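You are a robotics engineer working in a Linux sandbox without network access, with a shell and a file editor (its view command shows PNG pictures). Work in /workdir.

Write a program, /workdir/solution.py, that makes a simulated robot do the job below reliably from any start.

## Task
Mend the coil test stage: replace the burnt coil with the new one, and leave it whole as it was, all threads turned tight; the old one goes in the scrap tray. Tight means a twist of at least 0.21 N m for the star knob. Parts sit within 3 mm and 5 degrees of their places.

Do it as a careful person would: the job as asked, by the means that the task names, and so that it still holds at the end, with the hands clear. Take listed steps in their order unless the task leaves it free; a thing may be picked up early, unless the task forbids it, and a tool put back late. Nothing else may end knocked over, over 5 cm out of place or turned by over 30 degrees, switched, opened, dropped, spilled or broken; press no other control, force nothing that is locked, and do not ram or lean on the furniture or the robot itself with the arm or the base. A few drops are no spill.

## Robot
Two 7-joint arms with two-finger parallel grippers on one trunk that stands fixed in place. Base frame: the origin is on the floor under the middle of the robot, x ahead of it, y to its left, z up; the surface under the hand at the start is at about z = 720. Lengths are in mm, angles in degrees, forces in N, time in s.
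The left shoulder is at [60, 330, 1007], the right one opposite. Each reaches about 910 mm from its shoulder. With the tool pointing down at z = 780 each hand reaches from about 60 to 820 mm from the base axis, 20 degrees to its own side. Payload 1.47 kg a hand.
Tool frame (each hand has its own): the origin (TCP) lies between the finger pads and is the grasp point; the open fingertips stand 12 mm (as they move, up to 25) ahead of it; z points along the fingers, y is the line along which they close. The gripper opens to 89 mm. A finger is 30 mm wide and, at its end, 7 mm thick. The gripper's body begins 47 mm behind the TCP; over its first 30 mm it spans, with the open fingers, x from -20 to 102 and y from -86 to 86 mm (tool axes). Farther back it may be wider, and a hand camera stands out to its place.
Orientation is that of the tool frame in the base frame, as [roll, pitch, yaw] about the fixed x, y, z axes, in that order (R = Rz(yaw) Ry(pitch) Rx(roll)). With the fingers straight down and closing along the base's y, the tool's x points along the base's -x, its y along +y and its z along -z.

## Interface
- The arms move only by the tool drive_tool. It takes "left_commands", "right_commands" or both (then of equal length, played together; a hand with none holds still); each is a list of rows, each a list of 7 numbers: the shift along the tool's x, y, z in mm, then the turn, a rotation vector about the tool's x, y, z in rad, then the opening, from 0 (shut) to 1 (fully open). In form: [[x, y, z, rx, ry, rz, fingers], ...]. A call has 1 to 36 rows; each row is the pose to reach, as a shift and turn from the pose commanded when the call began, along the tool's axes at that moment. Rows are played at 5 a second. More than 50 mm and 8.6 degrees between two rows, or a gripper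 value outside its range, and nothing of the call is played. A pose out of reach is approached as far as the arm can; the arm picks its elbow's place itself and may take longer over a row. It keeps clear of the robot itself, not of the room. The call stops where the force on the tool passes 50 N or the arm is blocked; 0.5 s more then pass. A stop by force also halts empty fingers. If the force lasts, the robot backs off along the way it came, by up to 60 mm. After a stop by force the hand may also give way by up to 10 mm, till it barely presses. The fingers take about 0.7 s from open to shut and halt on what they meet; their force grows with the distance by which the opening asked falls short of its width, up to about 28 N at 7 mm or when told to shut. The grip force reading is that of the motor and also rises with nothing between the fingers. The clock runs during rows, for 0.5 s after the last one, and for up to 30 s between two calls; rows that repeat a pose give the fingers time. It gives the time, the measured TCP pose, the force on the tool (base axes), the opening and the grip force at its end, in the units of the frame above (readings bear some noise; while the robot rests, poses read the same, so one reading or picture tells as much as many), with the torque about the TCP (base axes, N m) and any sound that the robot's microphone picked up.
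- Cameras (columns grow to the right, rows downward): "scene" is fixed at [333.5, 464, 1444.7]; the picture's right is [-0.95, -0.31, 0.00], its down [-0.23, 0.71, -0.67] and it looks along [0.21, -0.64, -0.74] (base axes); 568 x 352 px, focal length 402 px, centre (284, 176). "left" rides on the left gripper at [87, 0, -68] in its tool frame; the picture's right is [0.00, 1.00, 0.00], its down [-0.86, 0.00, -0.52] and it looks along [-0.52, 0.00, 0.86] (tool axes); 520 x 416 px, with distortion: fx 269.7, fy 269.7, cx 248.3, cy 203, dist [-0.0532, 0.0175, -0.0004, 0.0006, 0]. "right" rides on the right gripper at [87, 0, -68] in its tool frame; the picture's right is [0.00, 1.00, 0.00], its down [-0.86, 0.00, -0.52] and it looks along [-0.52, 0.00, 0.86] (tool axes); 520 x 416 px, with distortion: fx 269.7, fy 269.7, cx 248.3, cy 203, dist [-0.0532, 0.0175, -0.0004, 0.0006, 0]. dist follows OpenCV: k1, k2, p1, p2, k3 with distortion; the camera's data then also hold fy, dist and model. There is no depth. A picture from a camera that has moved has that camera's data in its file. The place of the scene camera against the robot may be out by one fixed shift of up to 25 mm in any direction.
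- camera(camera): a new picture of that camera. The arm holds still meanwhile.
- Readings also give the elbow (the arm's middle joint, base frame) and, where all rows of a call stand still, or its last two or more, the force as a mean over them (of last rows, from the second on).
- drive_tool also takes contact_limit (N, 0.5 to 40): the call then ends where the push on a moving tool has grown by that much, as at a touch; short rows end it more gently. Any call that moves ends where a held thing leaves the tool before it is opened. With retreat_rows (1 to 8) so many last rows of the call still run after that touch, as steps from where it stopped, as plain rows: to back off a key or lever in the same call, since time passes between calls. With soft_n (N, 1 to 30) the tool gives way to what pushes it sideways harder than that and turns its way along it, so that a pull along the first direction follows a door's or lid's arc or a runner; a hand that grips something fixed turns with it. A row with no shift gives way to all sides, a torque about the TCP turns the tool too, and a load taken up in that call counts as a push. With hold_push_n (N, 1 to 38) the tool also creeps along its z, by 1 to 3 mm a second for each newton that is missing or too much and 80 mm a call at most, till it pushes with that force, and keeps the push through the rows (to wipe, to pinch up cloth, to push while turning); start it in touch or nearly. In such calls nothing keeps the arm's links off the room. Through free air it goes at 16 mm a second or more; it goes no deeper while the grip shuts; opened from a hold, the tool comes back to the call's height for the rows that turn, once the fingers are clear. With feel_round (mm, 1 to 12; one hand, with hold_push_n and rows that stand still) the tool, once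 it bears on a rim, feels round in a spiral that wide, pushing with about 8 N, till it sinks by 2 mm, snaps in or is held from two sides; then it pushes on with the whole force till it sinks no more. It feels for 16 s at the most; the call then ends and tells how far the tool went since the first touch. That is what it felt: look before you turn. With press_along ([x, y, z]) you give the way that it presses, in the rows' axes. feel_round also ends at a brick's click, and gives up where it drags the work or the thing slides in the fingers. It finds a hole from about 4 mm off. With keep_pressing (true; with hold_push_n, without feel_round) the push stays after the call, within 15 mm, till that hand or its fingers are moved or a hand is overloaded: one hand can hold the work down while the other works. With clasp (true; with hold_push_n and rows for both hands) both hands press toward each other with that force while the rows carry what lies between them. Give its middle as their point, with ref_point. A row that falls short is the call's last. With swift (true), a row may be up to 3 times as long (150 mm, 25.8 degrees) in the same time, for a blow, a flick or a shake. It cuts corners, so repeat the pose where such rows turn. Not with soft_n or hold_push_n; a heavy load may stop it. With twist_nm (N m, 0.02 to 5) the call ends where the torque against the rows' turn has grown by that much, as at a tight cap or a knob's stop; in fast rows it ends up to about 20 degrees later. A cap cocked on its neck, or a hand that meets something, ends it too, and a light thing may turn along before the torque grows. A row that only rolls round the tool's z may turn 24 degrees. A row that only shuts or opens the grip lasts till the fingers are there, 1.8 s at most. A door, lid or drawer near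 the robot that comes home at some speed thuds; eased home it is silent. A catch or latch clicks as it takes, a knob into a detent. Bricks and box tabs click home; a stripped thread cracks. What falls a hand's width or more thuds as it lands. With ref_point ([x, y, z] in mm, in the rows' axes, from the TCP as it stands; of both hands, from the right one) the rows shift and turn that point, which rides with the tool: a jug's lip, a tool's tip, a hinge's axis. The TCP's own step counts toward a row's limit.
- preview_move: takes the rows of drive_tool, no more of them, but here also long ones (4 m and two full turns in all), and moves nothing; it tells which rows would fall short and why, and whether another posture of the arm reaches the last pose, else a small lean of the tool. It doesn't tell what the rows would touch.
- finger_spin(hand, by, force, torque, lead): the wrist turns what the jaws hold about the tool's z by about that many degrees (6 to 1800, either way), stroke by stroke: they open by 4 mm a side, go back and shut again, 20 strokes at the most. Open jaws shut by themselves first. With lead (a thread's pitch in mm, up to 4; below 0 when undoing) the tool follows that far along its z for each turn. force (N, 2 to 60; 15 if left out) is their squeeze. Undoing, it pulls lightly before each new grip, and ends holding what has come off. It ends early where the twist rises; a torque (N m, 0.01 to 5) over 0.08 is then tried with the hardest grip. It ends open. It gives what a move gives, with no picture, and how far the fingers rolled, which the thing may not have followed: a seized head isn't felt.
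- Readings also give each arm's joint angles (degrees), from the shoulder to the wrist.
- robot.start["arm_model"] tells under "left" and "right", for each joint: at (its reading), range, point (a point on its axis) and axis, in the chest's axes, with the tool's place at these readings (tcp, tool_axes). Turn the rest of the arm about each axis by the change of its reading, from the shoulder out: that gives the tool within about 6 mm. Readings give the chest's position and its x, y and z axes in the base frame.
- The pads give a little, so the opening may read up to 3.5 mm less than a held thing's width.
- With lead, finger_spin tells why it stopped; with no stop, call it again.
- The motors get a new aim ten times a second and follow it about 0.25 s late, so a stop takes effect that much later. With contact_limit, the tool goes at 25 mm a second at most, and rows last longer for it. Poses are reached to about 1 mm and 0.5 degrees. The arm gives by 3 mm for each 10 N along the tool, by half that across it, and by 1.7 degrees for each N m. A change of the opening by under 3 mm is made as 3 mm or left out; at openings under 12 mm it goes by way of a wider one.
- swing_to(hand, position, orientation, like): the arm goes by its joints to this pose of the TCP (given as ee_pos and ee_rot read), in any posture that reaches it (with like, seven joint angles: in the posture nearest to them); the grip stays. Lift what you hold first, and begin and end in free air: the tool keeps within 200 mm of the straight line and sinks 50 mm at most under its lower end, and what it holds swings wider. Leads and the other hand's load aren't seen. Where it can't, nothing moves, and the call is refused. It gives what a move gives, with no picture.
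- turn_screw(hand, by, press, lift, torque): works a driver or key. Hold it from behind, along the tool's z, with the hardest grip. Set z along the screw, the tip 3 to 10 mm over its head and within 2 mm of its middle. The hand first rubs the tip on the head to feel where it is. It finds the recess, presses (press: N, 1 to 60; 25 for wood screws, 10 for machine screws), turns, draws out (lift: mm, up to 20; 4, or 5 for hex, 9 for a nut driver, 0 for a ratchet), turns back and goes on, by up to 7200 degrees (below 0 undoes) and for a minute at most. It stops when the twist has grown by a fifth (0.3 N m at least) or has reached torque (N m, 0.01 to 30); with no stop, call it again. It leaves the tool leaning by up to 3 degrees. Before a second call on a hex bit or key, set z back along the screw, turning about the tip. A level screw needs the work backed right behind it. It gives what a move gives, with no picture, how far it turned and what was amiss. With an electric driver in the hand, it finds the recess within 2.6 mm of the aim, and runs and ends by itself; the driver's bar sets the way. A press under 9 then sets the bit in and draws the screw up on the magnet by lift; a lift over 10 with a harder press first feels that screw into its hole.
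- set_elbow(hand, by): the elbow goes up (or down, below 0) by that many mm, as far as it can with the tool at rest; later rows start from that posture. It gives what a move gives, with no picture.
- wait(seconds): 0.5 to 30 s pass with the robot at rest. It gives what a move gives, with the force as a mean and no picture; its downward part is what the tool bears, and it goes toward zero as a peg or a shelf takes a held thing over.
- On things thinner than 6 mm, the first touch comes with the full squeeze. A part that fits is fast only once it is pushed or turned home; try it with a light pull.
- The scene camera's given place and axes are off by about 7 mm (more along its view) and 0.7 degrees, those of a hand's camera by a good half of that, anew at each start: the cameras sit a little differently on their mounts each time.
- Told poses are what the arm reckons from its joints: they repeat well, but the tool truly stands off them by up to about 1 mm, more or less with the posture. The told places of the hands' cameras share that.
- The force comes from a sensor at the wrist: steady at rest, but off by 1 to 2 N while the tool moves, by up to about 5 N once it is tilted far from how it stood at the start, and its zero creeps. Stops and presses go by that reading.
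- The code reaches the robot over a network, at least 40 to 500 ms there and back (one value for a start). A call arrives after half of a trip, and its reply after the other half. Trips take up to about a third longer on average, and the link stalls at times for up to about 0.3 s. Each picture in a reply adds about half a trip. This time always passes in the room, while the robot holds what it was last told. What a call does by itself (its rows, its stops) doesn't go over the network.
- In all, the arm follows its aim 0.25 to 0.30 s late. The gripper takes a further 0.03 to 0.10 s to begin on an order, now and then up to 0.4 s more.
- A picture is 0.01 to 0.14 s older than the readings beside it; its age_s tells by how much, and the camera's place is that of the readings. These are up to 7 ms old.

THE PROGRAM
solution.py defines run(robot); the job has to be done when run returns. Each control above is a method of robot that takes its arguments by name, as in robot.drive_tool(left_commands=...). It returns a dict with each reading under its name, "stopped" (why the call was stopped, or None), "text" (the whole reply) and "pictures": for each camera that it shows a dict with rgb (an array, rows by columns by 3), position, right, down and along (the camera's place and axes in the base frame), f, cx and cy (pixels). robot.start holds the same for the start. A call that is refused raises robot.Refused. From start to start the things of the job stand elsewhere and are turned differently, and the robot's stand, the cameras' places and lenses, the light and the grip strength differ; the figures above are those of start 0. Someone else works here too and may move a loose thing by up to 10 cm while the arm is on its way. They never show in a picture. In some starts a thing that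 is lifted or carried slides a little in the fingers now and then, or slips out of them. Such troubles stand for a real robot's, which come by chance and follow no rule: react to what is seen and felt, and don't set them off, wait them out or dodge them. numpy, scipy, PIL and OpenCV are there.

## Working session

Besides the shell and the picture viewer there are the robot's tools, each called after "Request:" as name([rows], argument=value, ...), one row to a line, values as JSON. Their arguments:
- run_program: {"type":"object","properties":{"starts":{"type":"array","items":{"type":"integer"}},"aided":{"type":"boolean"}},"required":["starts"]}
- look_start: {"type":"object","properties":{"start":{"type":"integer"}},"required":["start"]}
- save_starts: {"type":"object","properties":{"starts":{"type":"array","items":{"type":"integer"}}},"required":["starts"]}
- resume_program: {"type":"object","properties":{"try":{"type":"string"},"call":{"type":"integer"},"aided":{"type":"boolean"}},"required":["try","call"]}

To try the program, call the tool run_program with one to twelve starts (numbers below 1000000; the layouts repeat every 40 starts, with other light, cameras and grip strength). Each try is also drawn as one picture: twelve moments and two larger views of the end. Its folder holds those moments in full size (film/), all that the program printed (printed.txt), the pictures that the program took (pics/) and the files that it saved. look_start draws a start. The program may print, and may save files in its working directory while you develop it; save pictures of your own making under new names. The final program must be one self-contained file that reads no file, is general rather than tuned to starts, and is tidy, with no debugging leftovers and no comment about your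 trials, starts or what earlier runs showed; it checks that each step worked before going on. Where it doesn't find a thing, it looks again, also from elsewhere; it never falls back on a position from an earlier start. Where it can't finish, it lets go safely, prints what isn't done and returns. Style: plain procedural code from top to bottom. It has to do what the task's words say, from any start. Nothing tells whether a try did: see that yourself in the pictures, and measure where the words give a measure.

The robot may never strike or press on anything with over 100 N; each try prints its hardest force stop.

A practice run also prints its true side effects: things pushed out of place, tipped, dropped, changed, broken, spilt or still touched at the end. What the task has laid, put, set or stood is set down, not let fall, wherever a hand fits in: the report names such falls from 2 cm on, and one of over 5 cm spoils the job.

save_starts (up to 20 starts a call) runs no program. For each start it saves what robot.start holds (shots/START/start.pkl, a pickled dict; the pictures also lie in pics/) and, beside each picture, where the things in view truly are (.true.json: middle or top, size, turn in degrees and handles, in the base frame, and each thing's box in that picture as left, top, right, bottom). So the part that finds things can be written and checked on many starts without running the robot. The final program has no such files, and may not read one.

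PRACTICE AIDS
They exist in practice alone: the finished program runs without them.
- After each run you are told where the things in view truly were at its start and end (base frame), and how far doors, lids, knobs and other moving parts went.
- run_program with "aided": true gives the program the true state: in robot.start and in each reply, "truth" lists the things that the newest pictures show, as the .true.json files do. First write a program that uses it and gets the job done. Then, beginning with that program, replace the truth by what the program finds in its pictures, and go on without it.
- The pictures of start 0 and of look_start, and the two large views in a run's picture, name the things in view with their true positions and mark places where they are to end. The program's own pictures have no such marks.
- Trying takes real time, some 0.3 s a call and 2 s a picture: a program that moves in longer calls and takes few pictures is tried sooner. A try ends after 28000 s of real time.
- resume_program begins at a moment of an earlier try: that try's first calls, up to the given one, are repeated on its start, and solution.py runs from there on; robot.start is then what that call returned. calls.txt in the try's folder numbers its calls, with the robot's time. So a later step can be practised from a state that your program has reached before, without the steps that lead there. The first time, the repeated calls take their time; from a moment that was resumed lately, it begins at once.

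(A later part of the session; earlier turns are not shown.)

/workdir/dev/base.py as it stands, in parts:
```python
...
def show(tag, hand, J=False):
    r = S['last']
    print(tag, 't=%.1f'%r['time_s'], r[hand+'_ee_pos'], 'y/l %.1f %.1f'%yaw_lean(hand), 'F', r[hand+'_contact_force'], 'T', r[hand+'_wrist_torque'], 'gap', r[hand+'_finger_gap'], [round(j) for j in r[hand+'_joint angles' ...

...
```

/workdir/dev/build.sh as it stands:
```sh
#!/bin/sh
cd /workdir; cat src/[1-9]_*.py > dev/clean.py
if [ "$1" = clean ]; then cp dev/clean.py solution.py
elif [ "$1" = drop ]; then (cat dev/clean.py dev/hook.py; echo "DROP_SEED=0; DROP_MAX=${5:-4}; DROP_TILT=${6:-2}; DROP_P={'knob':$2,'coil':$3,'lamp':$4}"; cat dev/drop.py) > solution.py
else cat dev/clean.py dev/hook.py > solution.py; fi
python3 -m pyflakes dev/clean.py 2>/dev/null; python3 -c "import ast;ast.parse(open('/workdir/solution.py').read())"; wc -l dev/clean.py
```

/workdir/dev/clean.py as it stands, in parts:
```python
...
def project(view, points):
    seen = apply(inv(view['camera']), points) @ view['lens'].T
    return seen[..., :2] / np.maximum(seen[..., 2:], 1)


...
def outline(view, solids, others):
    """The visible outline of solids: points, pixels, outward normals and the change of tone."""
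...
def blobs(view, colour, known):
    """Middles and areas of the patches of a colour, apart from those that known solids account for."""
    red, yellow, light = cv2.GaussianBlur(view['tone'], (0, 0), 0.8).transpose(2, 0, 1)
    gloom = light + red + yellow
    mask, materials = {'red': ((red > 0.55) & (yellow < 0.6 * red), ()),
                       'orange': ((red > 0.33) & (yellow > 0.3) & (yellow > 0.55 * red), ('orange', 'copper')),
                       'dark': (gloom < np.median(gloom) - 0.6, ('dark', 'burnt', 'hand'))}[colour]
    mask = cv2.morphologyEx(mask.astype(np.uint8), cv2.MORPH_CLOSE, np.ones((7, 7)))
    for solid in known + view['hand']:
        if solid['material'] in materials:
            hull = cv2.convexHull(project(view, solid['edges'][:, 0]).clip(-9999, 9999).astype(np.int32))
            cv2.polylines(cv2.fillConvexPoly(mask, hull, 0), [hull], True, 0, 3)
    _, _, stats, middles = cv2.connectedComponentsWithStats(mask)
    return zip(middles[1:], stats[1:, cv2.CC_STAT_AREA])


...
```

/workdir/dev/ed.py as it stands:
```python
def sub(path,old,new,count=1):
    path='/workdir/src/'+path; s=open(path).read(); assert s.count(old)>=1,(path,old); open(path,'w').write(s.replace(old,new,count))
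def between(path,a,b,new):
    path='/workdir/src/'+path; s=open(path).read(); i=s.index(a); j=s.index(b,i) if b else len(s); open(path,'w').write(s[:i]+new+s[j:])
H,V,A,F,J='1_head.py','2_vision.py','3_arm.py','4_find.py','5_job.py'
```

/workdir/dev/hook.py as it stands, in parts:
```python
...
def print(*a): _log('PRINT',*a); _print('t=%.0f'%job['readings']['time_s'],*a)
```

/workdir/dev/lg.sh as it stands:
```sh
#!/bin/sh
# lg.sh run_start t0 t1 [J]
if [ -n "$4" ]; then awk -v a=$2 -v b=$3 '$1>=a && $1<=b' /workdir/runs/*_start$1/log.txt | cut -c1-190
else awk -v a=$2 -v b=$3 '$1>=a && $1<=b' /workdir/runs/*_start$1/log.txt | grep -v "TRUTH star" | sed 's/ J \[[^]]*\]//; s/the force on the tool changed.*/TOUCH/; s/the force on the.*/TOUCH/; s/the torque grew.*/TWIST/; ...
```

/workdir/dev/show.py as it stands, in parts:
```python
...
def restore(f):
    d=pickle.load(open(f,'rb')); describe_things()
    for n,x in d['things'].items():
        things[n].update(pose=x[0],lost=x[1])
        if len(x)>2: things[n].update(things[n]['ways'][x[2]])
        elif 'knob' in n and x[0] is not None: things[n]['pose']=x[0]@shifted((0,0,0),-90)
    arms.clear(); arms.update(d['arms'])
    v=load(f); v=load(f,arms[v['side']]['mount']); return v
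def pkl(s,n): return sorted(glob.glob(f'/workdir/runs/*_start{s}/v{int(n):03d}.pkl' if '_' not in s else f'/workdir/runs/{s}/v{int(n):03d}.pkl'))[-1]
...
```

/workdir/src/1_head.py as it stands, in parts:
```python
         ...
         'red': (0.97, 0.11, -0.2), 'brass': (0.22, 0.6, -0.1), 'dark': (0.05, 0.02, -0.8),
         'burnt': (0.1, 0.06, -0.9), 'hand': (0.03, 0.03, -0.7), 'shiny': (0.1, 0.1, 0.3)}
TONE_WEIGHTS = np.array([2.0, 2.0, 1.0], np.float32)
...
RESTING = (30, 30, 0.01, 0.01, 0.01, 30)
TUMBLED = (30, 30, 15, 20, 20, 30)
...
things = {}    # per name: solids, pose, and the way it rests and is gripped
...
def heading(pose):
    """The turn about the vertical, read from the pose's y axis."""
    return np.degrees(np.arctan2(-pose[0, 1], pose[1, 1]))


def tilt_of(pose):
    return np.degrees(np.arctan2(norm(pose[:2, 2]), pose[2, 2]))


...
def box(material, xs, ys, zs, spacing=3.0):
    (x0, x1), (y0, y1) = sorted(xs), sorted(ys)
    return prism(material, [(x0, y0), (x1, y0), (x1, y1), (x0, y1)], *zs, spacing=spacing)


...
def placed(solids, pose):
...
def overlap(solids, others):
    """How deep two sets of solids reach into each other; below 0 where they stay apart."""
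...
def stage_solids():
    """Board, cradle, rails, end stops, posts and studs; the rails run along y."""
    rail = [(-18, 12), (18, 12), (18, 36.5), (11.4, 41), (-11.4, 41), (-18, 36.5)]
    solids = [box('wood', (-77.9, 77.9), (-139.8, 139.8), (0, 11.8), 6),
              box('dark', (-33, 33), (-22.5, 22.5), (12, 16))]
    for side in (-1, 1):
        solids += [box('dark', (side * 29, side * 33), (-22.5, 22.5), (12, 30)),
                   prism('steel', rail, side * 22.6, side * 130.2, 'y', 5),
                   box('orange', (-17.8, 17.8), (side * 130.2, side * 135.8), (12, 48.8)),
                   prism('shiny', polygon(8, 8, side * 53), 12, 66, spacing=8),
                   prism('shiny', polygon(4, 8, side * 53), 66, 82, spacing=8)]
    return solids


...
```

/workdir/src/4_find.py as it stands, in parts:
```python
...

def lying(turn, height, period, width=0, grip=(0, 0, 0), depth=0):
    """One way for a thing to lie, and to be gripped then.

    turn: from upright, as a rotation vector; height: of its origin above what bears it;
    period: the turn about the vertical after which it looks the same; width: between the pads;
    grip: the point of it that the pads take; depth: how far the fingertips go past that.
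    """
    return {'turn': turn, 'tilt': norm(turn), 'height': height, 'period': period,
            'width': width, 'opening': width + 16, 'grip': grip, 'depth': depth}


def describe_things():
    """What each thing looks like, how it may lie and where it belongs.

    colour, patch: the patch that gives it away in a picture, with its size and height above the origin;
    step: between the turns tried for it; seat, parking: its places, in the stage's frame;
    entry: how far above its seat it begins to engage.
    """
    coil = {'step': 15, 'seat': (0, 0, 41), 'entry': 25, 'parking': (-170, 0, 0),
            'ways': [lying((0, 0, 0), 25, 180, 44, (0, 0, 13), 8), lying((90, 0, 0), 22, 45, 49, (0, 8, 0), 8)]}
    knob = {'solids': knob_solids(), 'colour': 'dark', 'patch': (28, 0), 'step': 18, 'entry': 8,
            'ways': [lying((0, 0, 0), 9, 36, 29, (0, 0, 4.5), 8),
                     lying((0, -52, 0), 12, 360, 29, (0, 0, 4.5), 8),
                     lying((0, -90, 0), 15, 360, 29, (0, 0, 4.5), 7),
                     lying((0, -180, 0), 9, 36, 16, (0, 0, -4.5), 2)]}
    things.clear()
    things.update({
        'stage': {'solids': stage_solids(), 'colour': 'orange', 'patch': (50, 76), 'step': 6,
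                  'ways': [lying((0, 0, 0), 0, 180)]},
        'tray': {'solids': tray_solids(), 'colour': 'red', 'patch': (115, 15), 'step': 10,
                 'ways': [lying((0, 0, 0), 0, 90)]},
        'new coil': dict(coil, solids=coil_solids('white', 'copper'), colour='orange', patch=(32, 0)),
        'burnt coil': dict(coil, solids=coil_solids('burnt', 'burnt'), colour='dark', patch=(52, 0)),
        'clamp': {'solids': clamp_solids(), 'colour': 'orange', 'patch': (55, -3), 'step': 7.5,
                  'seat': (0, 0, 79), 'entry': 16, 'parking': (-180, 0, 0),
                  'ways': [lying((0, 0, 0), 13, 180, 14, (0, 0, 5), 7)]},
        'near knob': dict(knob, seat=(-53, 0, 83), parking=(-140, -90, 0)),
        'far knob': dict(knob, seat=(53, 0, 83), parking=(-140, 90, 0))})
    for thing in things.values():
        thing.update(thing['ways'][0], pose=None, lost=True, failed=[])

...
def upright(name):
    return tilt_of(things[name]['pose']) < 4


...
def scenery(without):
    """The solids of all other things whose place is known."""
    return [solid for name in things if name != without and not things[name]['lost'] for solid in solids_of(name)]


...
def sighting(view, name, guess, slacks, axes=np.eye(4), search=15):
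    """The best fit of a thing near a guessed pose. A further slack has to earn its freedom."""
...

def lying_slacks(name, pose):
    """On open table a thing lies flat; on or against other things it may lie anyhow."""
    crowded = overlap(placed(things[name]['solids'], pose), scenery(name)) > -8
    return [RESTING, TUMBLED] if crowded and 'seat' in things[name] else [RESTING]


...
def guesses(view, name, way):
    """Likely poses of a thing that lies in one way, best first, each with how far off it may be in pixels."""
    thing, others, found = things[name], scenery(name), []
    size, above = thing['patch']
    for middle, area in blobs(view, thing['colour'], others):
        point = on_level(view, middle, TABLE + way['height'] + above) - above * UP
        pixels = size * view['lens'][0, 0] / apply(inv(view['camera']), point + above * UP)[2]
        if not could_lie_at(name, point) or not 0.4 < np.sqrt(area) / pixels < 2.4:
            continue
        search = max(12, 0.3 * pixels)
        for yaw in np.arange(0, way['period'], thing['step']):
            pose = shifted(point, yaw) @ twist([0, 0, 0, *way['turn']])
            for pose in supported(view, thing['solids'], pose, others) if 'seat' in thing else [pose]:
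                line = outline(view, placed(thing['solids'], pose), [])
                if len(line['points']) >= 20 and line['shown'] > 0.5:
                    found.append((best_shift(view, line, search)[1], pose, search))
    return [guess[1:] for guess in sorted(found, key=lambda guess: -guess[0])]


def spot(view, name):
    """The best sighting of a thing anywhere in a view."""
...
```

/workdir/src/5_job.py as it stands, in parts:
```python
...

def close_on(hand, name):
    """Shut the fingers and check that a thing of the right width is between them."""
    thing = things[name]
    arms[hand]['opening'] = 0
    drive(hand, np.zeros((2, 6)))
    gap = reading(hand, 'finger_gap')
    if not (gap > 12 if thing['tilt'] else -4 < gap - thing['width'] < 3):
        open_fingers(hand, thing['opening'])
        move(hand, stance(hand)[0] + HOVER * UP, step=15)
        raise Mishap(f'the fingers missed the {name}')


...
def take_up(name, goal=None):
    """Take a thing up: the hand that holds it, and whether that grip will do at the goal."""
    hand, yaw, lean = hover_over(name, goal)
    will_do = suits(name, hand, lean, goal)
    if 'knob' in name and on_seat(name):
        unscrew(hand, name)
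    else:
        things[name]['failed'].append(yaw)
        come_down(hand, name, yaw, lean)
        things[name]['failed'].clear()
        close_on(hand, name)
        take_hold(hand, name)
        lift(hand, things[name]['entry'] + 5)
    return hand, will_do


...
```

```bash
cd /workdir && export OMP_NUM_THREADS=1 OPENBLAS_NUM_THREADS=1; sh dev/lg.sh 200 925 952 | grep -v "^runs\|017" | tail -24 | cut -c1-170; python3 dev/show.py /workdir/dev/o.png 1 3 "018_start200:54:far knob:refit" "018_start200:56:far knob:refit" "018_start200:59:far knob:refit" "018_start200:72:near knob" "018_start200:73:near knob:refit" "018_start200:75:near knob:refit"
```

```text
 927.6 cross_to/fly/move r [466.0, -36.0, 855.5] y-95.9 l0.2 g44.8 F [-0.4, -0.3, 0.4] Tz 0.01 
 931.0 cross_to/cross_to/move r [464.4, -36.2, 798.3] y-96.0 l-0.2 g44.8 F [-0.4, -0.1, 0.4] Tz 0.02 
 932.3 LOOK v054 right stage ([615.0, -100.8], 0.15)
 932.3   SEE v054 refit far knob 0.88 ([466.0, -40.0, 735.0], -77.6, 'tilt', 90.0) TRUE [([466.0, -39.0, 735.0], 13.0, 90)] 0.1s
 934.6 cross_to/cross_to/move r [466.3, -31.2, 783.7] y-95.7 l16.1 g44.8 F [-0.3, 0.0, 0.5] Tz 0.04 
 936.5 cross_to/cross_to/move r [464.7, -29.5, 769.7] y-95.4 l15.9 g45.1 F [-1.0, 0.0, 2.2] Tz 0.04 @ 5 TOUCH
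 937.6 cross_to/cross_to/move r [464.9, -30.5, 789.3] y-95.5 l16.0 g44.8 F [-0.3, 0.0, 0.4] Tz 0.03 
 937.6 PRINT Trouble: the right hand met something on its way down.
 937.6   PLAN far knob right -113.6 18 way 90.0 0.3s
 939.3 cross_to/cross_to/move r [465.0, -30.7, 856.0] y-95.5 l15.9 g44.8 F [-0.5, -0.4, 0.1] Tz 0.03 
 941.1 cross_to/fly/move r [465.7, -35.3, 856.4] y-113.6 l-0.0 g44.8 F [-0.1, 0.0, 0.3] Tz 0.02 
 944.4 cross_to/cross_to/move r [464.8, -35.1, 797.8] y-113.5 l0.1 g44.8 F [-0.4, -0.1, 0.4] Tz 0.01 
 945.7 LOOK v055 right stage ([615.0, -100.8], 0.15)
 945.7   SEE v055 refit far knob 0.85 ([466.2, -39.8, 735.0], -77.0, 'tilt', 90.0) TRUE [([466.0, -39.0, 735.0], 13.0, 90)] 0.1s
 947.9 cross_to/cross_to/move r [467.1, -31.3, 784.2] y-113.2 l17.7 g44.8 F [-0.5, 0.0, 0.4] Tz 0.03 
 949.8 cross_to/cross_to/move r [466.9, -29.5, 774.2] y-113.2 l18.0 g45.1 F [-0.8, 0.1, 1.3] Tz 0.04 @ 5 TOUCH
 950.8 cross_to/cross_to/move r [466.9, -30.6, 793.6] y-113.2 l18.0 g44.8 F [-0.6, -0.4, 0.4] Tz 0.04 
 950.8 PRINT Trouble: the right hand met something on its way down.
 950.8   PLAN far knob right -149.0 24 way 90.0 0.4s
018_start200:54:far knob:refit 0.88 None (array([466., -40., 735.]), 90) [([451.0, -16.0, 732.0], -67.0, 52), ([466.0, -39.0, 735.0], 13.0, 90)] 0.1s
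018_start200:56:far knob:refit 0.9 None (array([466.3, -39.7, 735. ]), 90) [([452.0, -16.0, 732.0], -67.0, 52), ([466.0, -39.0, 735.0], 13.0, 90)] 0.1s
018_start200:59:far knob:refit 0.81 None (array([465.9, -40.1, 735. ]), 90) [([452.0, -16.0, 732.0], -67.0, 52), ([466.0, -39.0, 735.0], 13.0, 90)] 0.1s
018_start200:72:near knob 0.9 52.0 (array([497. ,  36.9, 732. ]), 52) [([668.0, -100.0, 803.0], 127.0, 0), ([497.0, 37.0, 732.0], 158.0, 52)] 2.0s
018_start200:73:near knob:refit 0.87 None (array([496.2,  35.2, 732. ]), 52) [([668.0, -100.0, 803.0], 127.0, 0), ([497.0, 37.0, 732.0], 158.0, 52)] 0.1s
018_start200:75:near knob:refit 0.93 None (array([494.5,  36.4, 732. ]), 52) [([668.0, -100.0, 803.0], 127.0, 0), ([497.0, 37.0, 732.0], 158.0, 52)] 0.1s
```

View /workdir/dev/o.png

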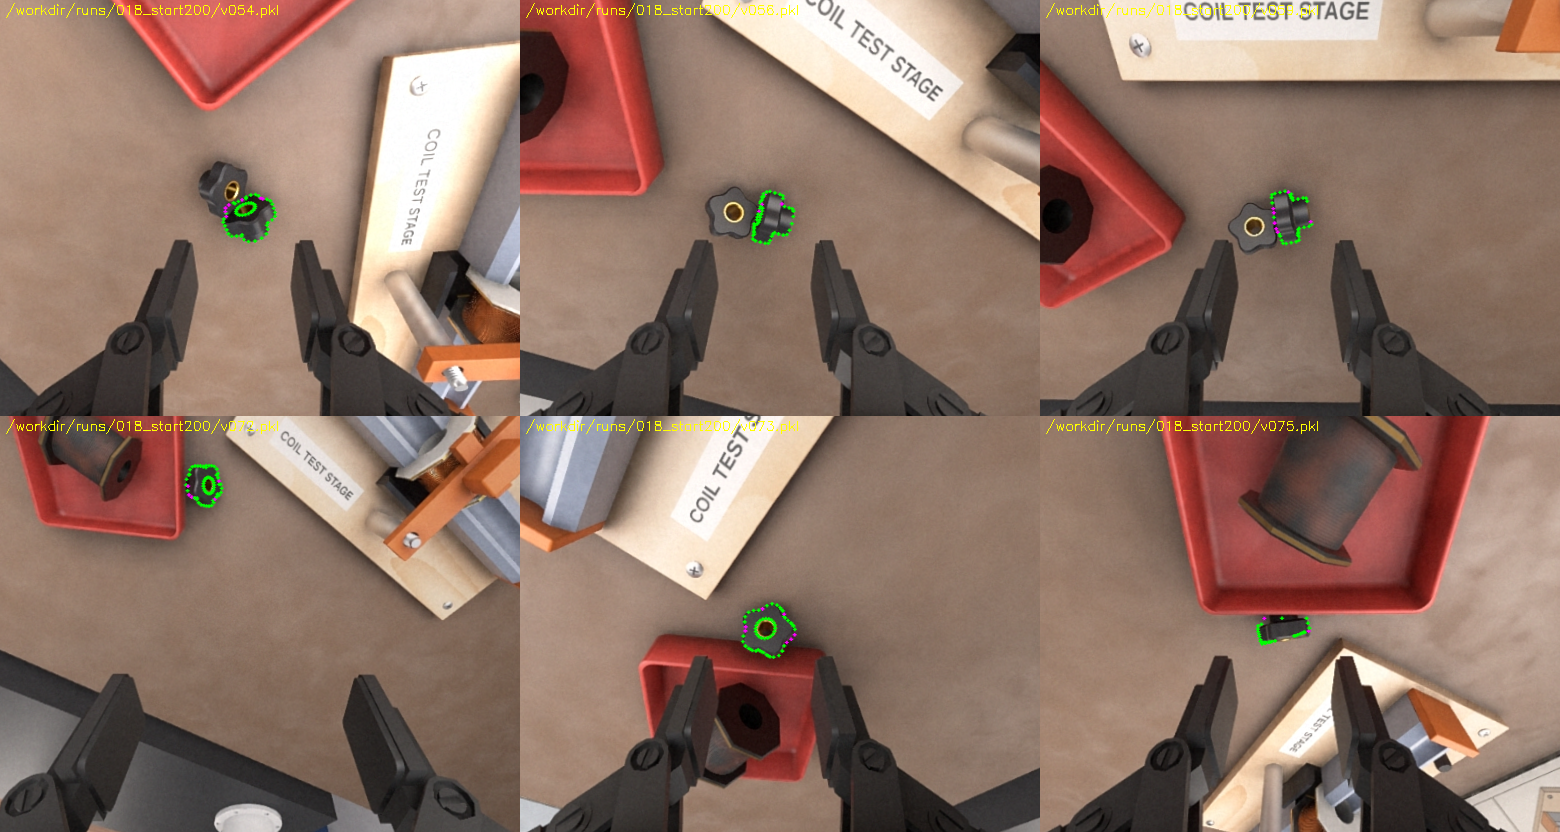

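```bash
cd /workdir && export OMP_NUM_THREADS=1 OPENBLAS_NUM_THREADS=1; cp -r src dev/src_v2; cat > /tmp/e.py <<'EOF'
exec(open('/workdir/dev/ed.py').read())
sub(F,'''def lying(turn, height, period, width=0, grip=(0, 0, 0), depth=0):''','''def lying(turn, height, period, width=0, grip=(0, 0, 0), depth=0, propped=False):''')
sub(F,'''    grip: the point of it that the pads take; depth: how far the fingertips go past that.
    """
    return {'turn': turn, 'tilt': norm(turn), 'height': height, 'period': period,
''','''    grip: the point of it that the pads take; depth: how far the fingertips go past that;
    propped: it only stays so on or against other things.
    """
    return {'turn': turn, 'tilt': norm(turn), 'height': height, 'period': period, 'propped': propped,
''')
sub(F,'''            'ways': [lying((0, 0, 0), 25, 180, 44, (0, 0, 13), 8), lying((90, 0, 0), 22, 45, 49, (0, 8, 0), 8)]}''',
'''            'ways': [lying((0, 0, 0), 25, 180, 44, (0, 0, 13), 8),
                     lying((0, -22.5, 0), 27, 180, 44, (5, 0, 12), 8, propped=True),
                     lying((35, 0, 0), 32, 360, 49, (0, 15, 0), 7, propped=True),
                     lying((90, 0, 0), 22, 45, 49, (0, 8, 0), 8)]}''')
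sub(F,'''def lying_slacks(name, pose):
    """On open table a thing lies flat; on or against other things it may lie anyhow."""
    crowded = overlap(placed(things[name]['solids'], pose), scenery(name)) > -8
    return [RESTING, TUMBLED] if crowded and 'seat' in things[name] else [RESTING]
''','''def crowded(name, pose):
    return 'seat' in things[name] and overlap(placed(things[name]['solids'], pose), scenery(name)) > -8


def lying_slacks(name, pose):
    """On open table a thing lies flat; on or against other things it may lie anyhow."""
    return [RESTING, TUMBLED] if crowded(name, pose) else [RESTING]
''')
sub(F,'''                line = outline(view, placed(thing['solids'], pose), [])
                if len(line['points']) >= 20 and line['shown'] > 0.5:
''','''                line = outline(view, placed(thing['solids'], pose), [])
                if len(line['points']) >= 20 and line['shown'] > 0.5 and (not way['propped'] or crowded(name, pose)):
''')
sub(J,'''    if not (gap > 12 if thing['tilt'] else -4 < gap - thing['width'] < 3):''','''    if not (-4 < gap - thing['width'] < 3 if upright(name) else gap > 12):''')
sub(J,'''        things[name]['failed'].clear()
        close_on(hand, name)
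''','''        close_on(hand, name)
        things[name]['failed'].clear()
''')
EOF
python3 /tmp/e.py; sh dev/build.sh; sed -i 's/if len(x)>2: things\[n\].update(things\[n\]\[.ways.\]\[x\[2\]\])/if len(x)>2: things[n].update(things[n]["ways"][-1 if "coil" in n and x[2]==1 and int(f.split("runs\/")[1][:3])<19 else x[2]])/' dev/show.py; python3 dev/show.py /workdir/dev/o.png 0.8 4 "018_start211:34:new coil" "018_start211:35:new coil" "018_start211:36:new coil" "018_start211:37:new coil" "018_start214:19:burnt coil" "018_start214:20:burnt coil" "018_start214:21:burnt coil" "018_start214:24:burnt coil" "018_start214:25:burnt coil" "018_start214:26:burnt coil" "018_start214:27:burnt coil" "018_start214:28:burnt coil"
```

```text
1348 dev/clean.py
018_start211:34:new coil 0.91 35.0 (array([666.6, -52.7, 771. ]), 40) [([666.0, -52.0, 769.0], 100.0, 42)] 3.3s
018_start211:35:new coil 0.9 35.0 (array([665.1, -52. , 768. ]), 35) [([666.0, -52.0, 769.0], 100.0, 42)] 3.9s
018_start211:36:new coil 0.45 0.0 (array([662.7, -46.4, 787.4]), 12) [([666.0, -52.0, 769.0], 100.0, 42)] 2.2s
018_start211:37:new coil 0.93 35.0 (array([665.4, -52.6, 773.7]), 40) [([666.0, -52.0, 769.0], 100.0, 42)] 3.7s
018_start214:19:burnt coil 0.81 22.5 (array([650.7,  54.2, 768. ]), 28) [([651.0, 55.0, 768.0], 161.0, 64)] 2.0s
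018_start214:20:burnt coil 0.47 90.0 (array([ 664.9, -407.1,  742. ]), 90) [([651.0, 55.0, 768.0], 161.0, 64)] 1.1s
018_start214:21:burnt coil 0.58 0.0 (array([658.3,  55.9, 766.3]), 3) [([651.0, 55.0, 768.0], 161.0, 64)] 3.0s
018_start214:24:burnt coil 0.41 90.0 (array([664.4,  69.8, 782. ]), 90) [([651.0, 55.0, 768.0], 161.0, 64)] 3.0s
018_start214:25:burnt coil 0.78 22.5 (array([651.1,  54.4, 768.1]), 25) [([651.0, 55.0, 768.0], 161.0, 64)] 2.3s
018_start214:26:burnt coil 0.5 90.0 (array([ 662. , -409.4,  742. ]), 90) [([651.0, 55.0, 768.0], 161.0, 64)] 2.6s
018_start214:27:burnt coil 0.92 22.5 (array([651.5,  54.9, 766.7]), 28) [([651.0, 55.0, 768.0], 161.0, 64)] 3.7s
018_start214:28:burnt coil 0.54 0.0 (array([664.3,  48.2, 761. ]), 0) [([651.0, 55.0, 768.0], 161.0, 64)] 3.1s
```

View /workdir/dev/o.png

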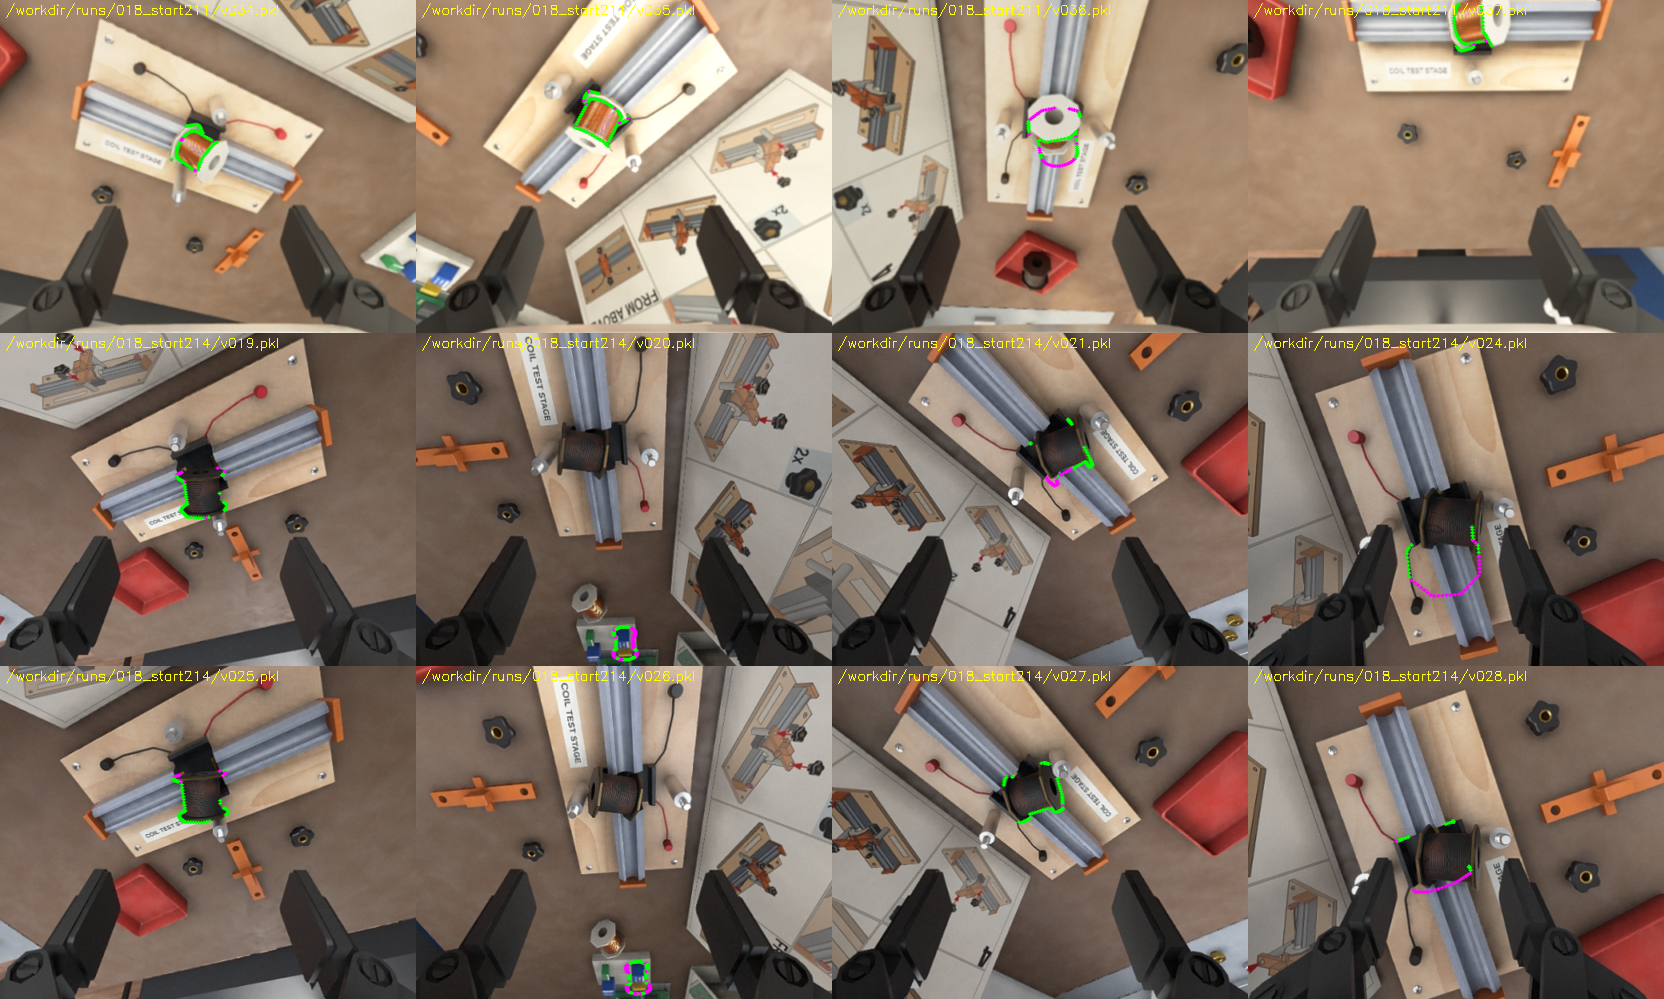

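```bash
cd /workdir && export OMP_NUM_THREADS=1 OPENBLAS_NUM_THREADS=1; cat > /tmp/e.py <<'EOF'
exec(open('/workdir/dev/ed.py').read())
sub(H,'''         'burnt': (0.1, 0.06, -0.9), 'hand': (0.03, 0.03, -0.7), 'shiny': (0.1, 0.1, 0.3)}''',
'''         'cradle': (0.05, 0.02, -0.8), 'burnt': (0.1, 0.06, -0.9), 'hand': (0.03, 0.03, -0.7),
         'shiny': (0.1, 0.1, 0.3)}''')
sub(H,'''box('dark', (-33, 33)''','''box('cradle', (-33, 33)''')
sub(H,'''box('dark', (side * 29''','''box('cradle', (side * 29''')
sub(V,'''    gloom = light + red + yellow
''','''    gloomy = light + red + yellow < np.median(light + red + yellow) - 0.6
''')
sub(V,'''                       'dark': (gloom < np.median(gloom) - 0.6, ('dark', 'burnt', 'hand'))}[colour]''',
'''                       'dark': (gloomy, ('dark', 'cradle', 'burnt', 'hand')),
                       'burnt': (gloomy, ('dark', 'hand'))}[colour]''')
sub(F,"""colour='dark', patch=(52, 0))""","""colour='burnt', patch=(52, 0))""")
EOF
python3 /tmp/e.py; sh dev/build.sh;  python3 dev/show.py /workdir/dev/o.png 0.8 4  "018_start214:19:burnt coil" "018_start214:20:burnt coil" "018_start214:21:burnt coil" "018_start214:24:burnt coil" "018_start214:25:burnt coil" "018_start214:26:burnt coil" "018_start214:27:burnt coil" "018_start214:28:burnt coil"
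```

```text
1350 dev/clean.py
018_start214:19:burnt coil 0.81 22.5 (array([650.5,  54.3, 767.6]), 28) [([651.0, 55.0, 768.0], 161.0, 64)] 2.5s
018_start214:20:burnt coil 0.64 22.5 (array([665.5,  55.9, 782.6]), 21) [([651.0, 55.0, 768.0], 161.0, 64)] 2.8s
018_start214:21:burnt coil 0.7 22.5 (array([651.1,  51.5, 774. ]), 27) [([651.0, 55.0, 768.0], 161.0, 64)] 3.4s
018_start214:24:burnt coil 0.57 0.0 (array([650.2,  53.4, 769. ]), 0) [([651.0, 55.0, 768.0], 161.0, 64)] 3.2s
018_start214:25:burnt coil 0.76 0.0 (array([651.3,  54.4, 768.9]), 15) [([651.0, 55.0, 768.0], 161.0, 64)] 2.4s
018_start214:26:burnt coil 0.81 22.5 (array([650.4,  53.4, 768. ]), 30) [([651.0, 55.0, 768.0], 161.0, 64)] 2.9s
018_start214:27:burnt coil 0.56 35.0 (array([654.3,  42.4, 772.9]), 44) [([651.0, 55.0, 768.0], 161.0, 64)] 3.3s
018_start214:28:burnt coil 0.55 0.0 (array([656.5,  51.5, 773. ]), 0) [([651.0, 55.0, 768.0], 161.0, 64)] 3.1s
```

```bash
cd /workdir && export OMP_NUM_THREADS=1 OPENBLAS_NUM_THREADS=1; cat > /tmp/e.py <<'EOF'
exec(open('/workdir/dev/ed.py').read())
sub(F,'''                line = outline(view, placed(thing['solids'], pose), [])
                if len(line['points']) >= 20 and line['shown'] > 0.5 and (not way['propped'] or crowded(name, pose)):
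''','''                hemmed = crowded(name, pose)
                line = outline(view, placed(thing['solids'], pose), others if hemmed else [])
                if len(line['points']) >= 20 and line['shown'] > 0.5 and (hemmed or not way['propped']):
''')
EOF
python3 /tmp/e.py; sh dev/build.sh;  python3 dev/show.py /workdir/dev/o.png 0.8 4 "018_start211:34:new coil" "018_start211:35:new coil" "018_start211:36:new coil" "018_start211:37:new coil"  "018_start214:19:burnt coil" "018_start214:20:burnt coil" "018_start214:21:burnt coil" "018_start214:24:burnt coil" "018_start214:25:burnt coil" "018_start214:26:burnt coil" "018_start214:27:burnt coil" "018_start214:28:burnt coil"
```

```text
1351 dev/clean.py
018_start211:34:new coil 0.91 35.0 (array([666.6, -52.7, 771. ]), 40) [([666.0, -52.0, 769.0], 100.0, 42)] 3.4s
018_start211:35:new coil 0.9 35.0 (array([665.1, -52. , 768. ]), 35) [([666.0, -52.0, 769.0], 100.0, 42)] 4.0s
018_start211:36:new coil 0.45 0.0 (array([662.7, -46.4, 787.4]), 12) [([666.0, -52.0, 769.0], 100.0, 42)] 2.3s
018_start211:37:new coil 0.93 35.0 (array([665.4, -52.6, 773.7]), 40) [([666.0, -52.0, 769.0], 100.0, 42)] 4.1s
018_start214:19:burnt coil 0.81 22.5 (array([650.5,  54.3, 767.6]), 28) [([651.0, 55.0, 768.0], 161.0, 64)] 2.3s
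018_start214:20:burnt coil 0.64 22.5 (array([665.5,  55.9, 782.6]), 21) [([651.0, 55.0, 768.0], 161.0, 64)] 2.7s
018_start214:21:burnt coil 0.7 22.5 (array([651.1,  51.5, 774. ]), 27) [([651.0, 55.0, 768.0], 161.0, 64)] 3.1s
018_start214:24:burnt coil 0.57 0.0 (array([650.2,  53.4, 769. ]), 0) [([651.0, 55.0, 768.0], 161.0, 64)] 2.9s
018_start214:25:burnt coil 0.76 0.0 (array([651.3,  54.4, 768.9]), 15) [([651.0, 55.0, 768.0], 161.0, 64)] 2.5s
018_start214:26:burnt coil 0.81 22.5 (array([650.4,  53.4, 768. ]), 30) [([651.0, 55.0, 768.0], 161.0, 64)] 2.7s
018_start214:27:burnt coil 0.56 35.0 (array([654.3,  42.4, 772.9]), 44) [([651.0, 55.0, 768.0], 161.0, 64)] 3.1s
018_start214:28:burnt coil 0.55 0.0 (array([656.5,  51.5, 773. ]), 0) [([651.0, 55.0, 768.0], 161.0, 64)] 3.0s
```

```bash
cd /workdir && export OMP_NUM_THREADS=1 OPENBLAS_NUM_THREADS=1; cat > /tmp/e.py <<'EOF'
exec(open('/workdir/dev/ed.py').read())
sub(F,'''                hemmed = crowded(name, pose)
                line = outline(view, placed(thing['solids'], pose), others if hemmed else [])
                if len(line['points']) >= 20 and line['shown'] > 0.5 and (hemmed or not way['propped']):
''','''                line = outline(view, placed(thing['solids'], pose), [])
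                if len(line['points']) >= 20 and line['shown'] > 0.5 and (not way['propped'] or crowded(name, pose)):
''')
EOF
python3 /tmp/e.py; sh dev/build.sh; cat > /tmp/t.py <<'EOF'
import sys; sys.argv=['x']
src=open('/workdir/dev/show.py').read().split("if __name__")[0]; exec(src)
v=restore(pkl('018_start214',26)); name='burnt coil'; r=spot(v,name); P=r['pose']; print(P.round(2))
for n in (19,20,21,24,25,26,27,28):
    v=restore(pkl('018_start214',n)); things[name]['lost']=True
    s=sighting(v,name,P,[RESTING,TUMBLED]); 
    print(n,'true-start',round(s['score'],2),s['pose'][:3,3].round(1),round(heading(s['pose'])),round(tilt_of(s['pose'])),'px',project(v,P[:3,3]).round())
    print('   blobs',[(m.round().tolist(),int(a)) for m,a in blobs(v,'burnt',scenery(name)) if a>600])
    print('   guesses',[(g[0][:3,3].round().tolist(),round(heading(g[0]))) for g in guesses(v,name,things[name]['ways'][1])[:4]])
EOF
python3 /tmp/t.py
```

```text
1350 dev/clean.py
[[ 3.7000e-01 -9.3000e-01  4.0000e-02  6.5039e+02]
 [ 8.1000e-01  3.0000e-01 -5.0000e-01  5.3430e+01]
 [ 4.5000e-01  2.2000e-01  8.7000e-01  7.6795e+02]
 [ 0.0000e+00  0.0000e+00  0.0000e+00  1.0000e+00]]
19 true-start 0.83 [650.7  54.1 768. ] 71 30 px [254. 197.]
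   blobs [([251.0, 181.0], 4322), ([287.0, 393.0], 5739)]
   guesses [([660.0, 52.0, 755.0], 0), ([662.0, 51.0, 759.0], 90), ([671.0, 47.0, 779.0], 60), ([667.0, 48.0, 771.0], 75)]
20 true-start 0.94 [651.2  53.9 768. ] 71 30 px [206. 148.]
   blobs [([226.0, 143.0], 3676), ([483.0, 187.0], 1049), ([251.0, 404.0], 1708), ([360.0, 398.0], 757)]
   guesses [([669.0, 61.0, 783.0], 75), ([666.0, 52.0, 755.0], 90), ([668.0, 57.0, 771.0], 105), ([669.0, 61.0, 783.0], 60)]
21 true-start 0.81 [651.   54.7 768. ] 71 30 px [291. 142.]
   blobs [([81.0, 96.0], 713), ([277.0, 140.0], 4655), ([62.0, 172.0], 1080), ([94.0, 222.0], 831)]
   guesses [([655.0, 40.0, 779.0], 90), ([655.0, 39.0, 783.0], 60), ([658.0, 45.0, 763.0], 105), ([655.0, 39.0, 783.0], 75)]
24 true-start 0.77 [651.   53.9 768. ] 71 30 px [258. 234.]
   blobs [([86.0, 142.0], 1341), ([245.0, 240.0], 7371)]
   guesses [([660.0, 53.0, 775.0], 105), ([659.0, 51.0, 779.0], 60), ([660.0, 55.0, 767.0], 75), ([660.0, 54.0, 771.0], 90)]
25 true-start 0.81 [651.1  54.2 768. ] 72 30 px [253. 161.]
   blobs [([250.0, 142.0], 4713), ([277.0, 387.0], 6432)]
   guesses [([662.0, 51.0, 755.0], 0), ([670.0, 47.0, 779.0], 60), ([662.0, 51.0, 755.0], 90), ([667.0, 48.0, 771.0], 75)]
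26 true-start 0.85 [650.4  53.4 768. ] 72 30 px [246. 160.]
   blobs [([266.0, 158.0], 3155), ([437.0, 237.0], 615), ([267.0, 404.0], 1485)]
   guesses [([666.0, 58.0, 779.0], 75), ([666.0, 60.0, 783.0], 60), ([667.0, 48.0, 755.0], 90), ([667.0, 57.0, 775.0], 105)]
27 true-start 0.96 [651.3  54.4 768. ] 71 30 px [252. 158.]
   blobs [([230.0, 144.0], 4689), ([73.0, 127.0], 701), ([30.0, 187.0], 1112), ([62.0, 235.0], 842)]
   guesses [([650.0, 29.0, 783.0], 90), ([650.0, 29.0, 783.0], 105), ([652.0, 30.0, 779.0], 120), ([650.0, 29.0, 783.0], 165)]
28 true-start 0.76 [651.5  53.3 768. ] 67 30 px [255. 238.]
   blobs [([83.0, 153.0], 1323), ([243.0, 254.0], 7692)]
   guesses [([661.0, 59.0, 775.0], 75), ([661.0, 59.0, 775.0], 90), ([660.0, 59.0, 779.0], 105), ([660.0, 59.0, 779.0], 60)]
```

```bash
cd /workdir && export OMP_NUM_THREADS=1 OPENBLAS_NUM_THREADS=1; cat > /tmp/e.py <<'EOF'
exec(open('/workdir/dev/ed.py').read())
sub(F,'''    for middle, area in blobs(view, thing['colour'], others):
''','''    for middle, area in {blob for colour in thing['colours'] for blob in blobs(view, colour, others)}:
''')
sub(V,'''    return zip(middles[1:], stats[1:, cv2.CC_STAT_AREA])''','''    return zip(map(tuple, middles[1:]), stats[1:, cv2.CC_STAT_AREA])''')
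s=open(F).read()
for c in ('dark','orange','red'): s=s.replace("'colour': '%s'"%c,"'colours': ['%s']"%c)
s=s.replace("colour='orange'","colours=['orange']").replace("colour='burnt'","colours=['dark', 'burnt']").replace("colour, patch: the patch that gives it away in a picture, with its size","colours, patch: the patch that gives it away in a picture, with its size")
open(F,'w').write(s)
EOF
python3 /tmp/e.py; sh dev/build.sh;  python3 dev/show.py /workdir/dev/o.png 0.8 4  "018_start214:19:burnt coil" "018_start214:20:burnt coil" "018_start214:21:burnt coil" "018_start214:24:burnt coil" "018_start214:25:burnt coil" "018_start214:26:burnt coil" "018_start214:27:burnt coil" "018_start214:28:burnt coil"
```

```text
1350 dev/clean.pyTraceback (most recent call last):
  File "/tmp/e.py", line 6, in <module>
    s=open(F).read()
      ~~~~^^^
FileNotFoundError: [Errno 2] No such file or directory: '4_find.py'
Traceback (most recent call last):
  File "/workdir/dev/show.py", line 17, in <module>
    r=(refit if how==['refit'] else spot)(v,name); lines=[]
  File "<string>", line 751, in spot
  File "<string>", line 732, in guesses
KeyError: 'colours'
```

```bash
cd /workdir && export OMP_NUM_THREADS=1 OPENBLAS_NUM_THREADS=1; cat > /tmp/e.py <<'EOF'
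F='/workdir/src/4_find.py'
s=open(F).read()
for c in ('dark','orange','red'): s=s.replace("'colour': '%s'"%c,"'colours': ['%s']"%c)
s=s.replace("colour='orange'","colours=['orange']").replace("colour='burnt'","colours=['dark', 'burnt']").replace("colour, patch: the patch that gives it away in a picture, with its size","colours, patch: the patch that gives it away in a picture, with its size")
open(F,'w').write(s)
EOF
python3 /tmp/e.py; sh dev/build.sh;  python3 dev/show.py /workdir/dev/o.png 0.8 4  "018_start214:19:burnt coil" "018_start214:20:burnt coil" "018_start214:21:burnt coil" "018_start214:24:burnt coil" "018_start214:25:burnt coil" "018_start214:26:burnt coil" "018_start214:27:burnt coil" "018_start214:28:burnt coil"
```

```text
1350 dev/clean.py
018_start214:19:burnt coil 0.81 22.5 (array([650.5,  54.3, 767.6]), 28) [([651.0, 55.0, 768.0], 161.0, 64)] 3.4s
018_start214:20:burnt coil 0.64 22.5 (array([665.5,  55.9, 782.6]), 21) [([651.0, 55.0, 768.0], 161.0, 64)] 3.1s
018_start214:21:burnt coil 0.7 22.5 (array([651.1,  51.5, 774. ]), 27) [([651.0, 55.0, 768.0], 161.0, 64)] 4.2s
018_start214:24:burnt coil 0.57 0.0 (array([650.2,  53.4, 769. ]), 0) [([651.0, 55.0, 768.0], 161.0, 64)] 4.1s
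018_start214:25:burnt coil 0.76 0.0 (array([651.3,  54.4, 768.9]), 15) [([651.0, 55.0, 768.0], 161.0, 64)] 3.7s
018_start214:26:burnt coil 0.81 22.5 (array([650.4,  53.4, 768. ]), 30) [([651.0, 55.0, 768.0], 161.0, 64)] 4.3s
018_start214:27:burnt coil 0.92 22.5 (array([651.5,  54.9, 766.7]), 28) [([651.0, 55.0, 768.0], 161.0, 64)] 5.3s
018_start214:28:burnt coil 0.55 0.0 (array([656.5,  51.5, 773. ]), 0) [([651.0, 55.0, 768.0], 161.0, 64)] 4.4s
```

```bash
cd /workdir && sh dev/build.sh drop 0.0 0.7 0.6 4 3
```

```text
1350 dev/clean.py
```

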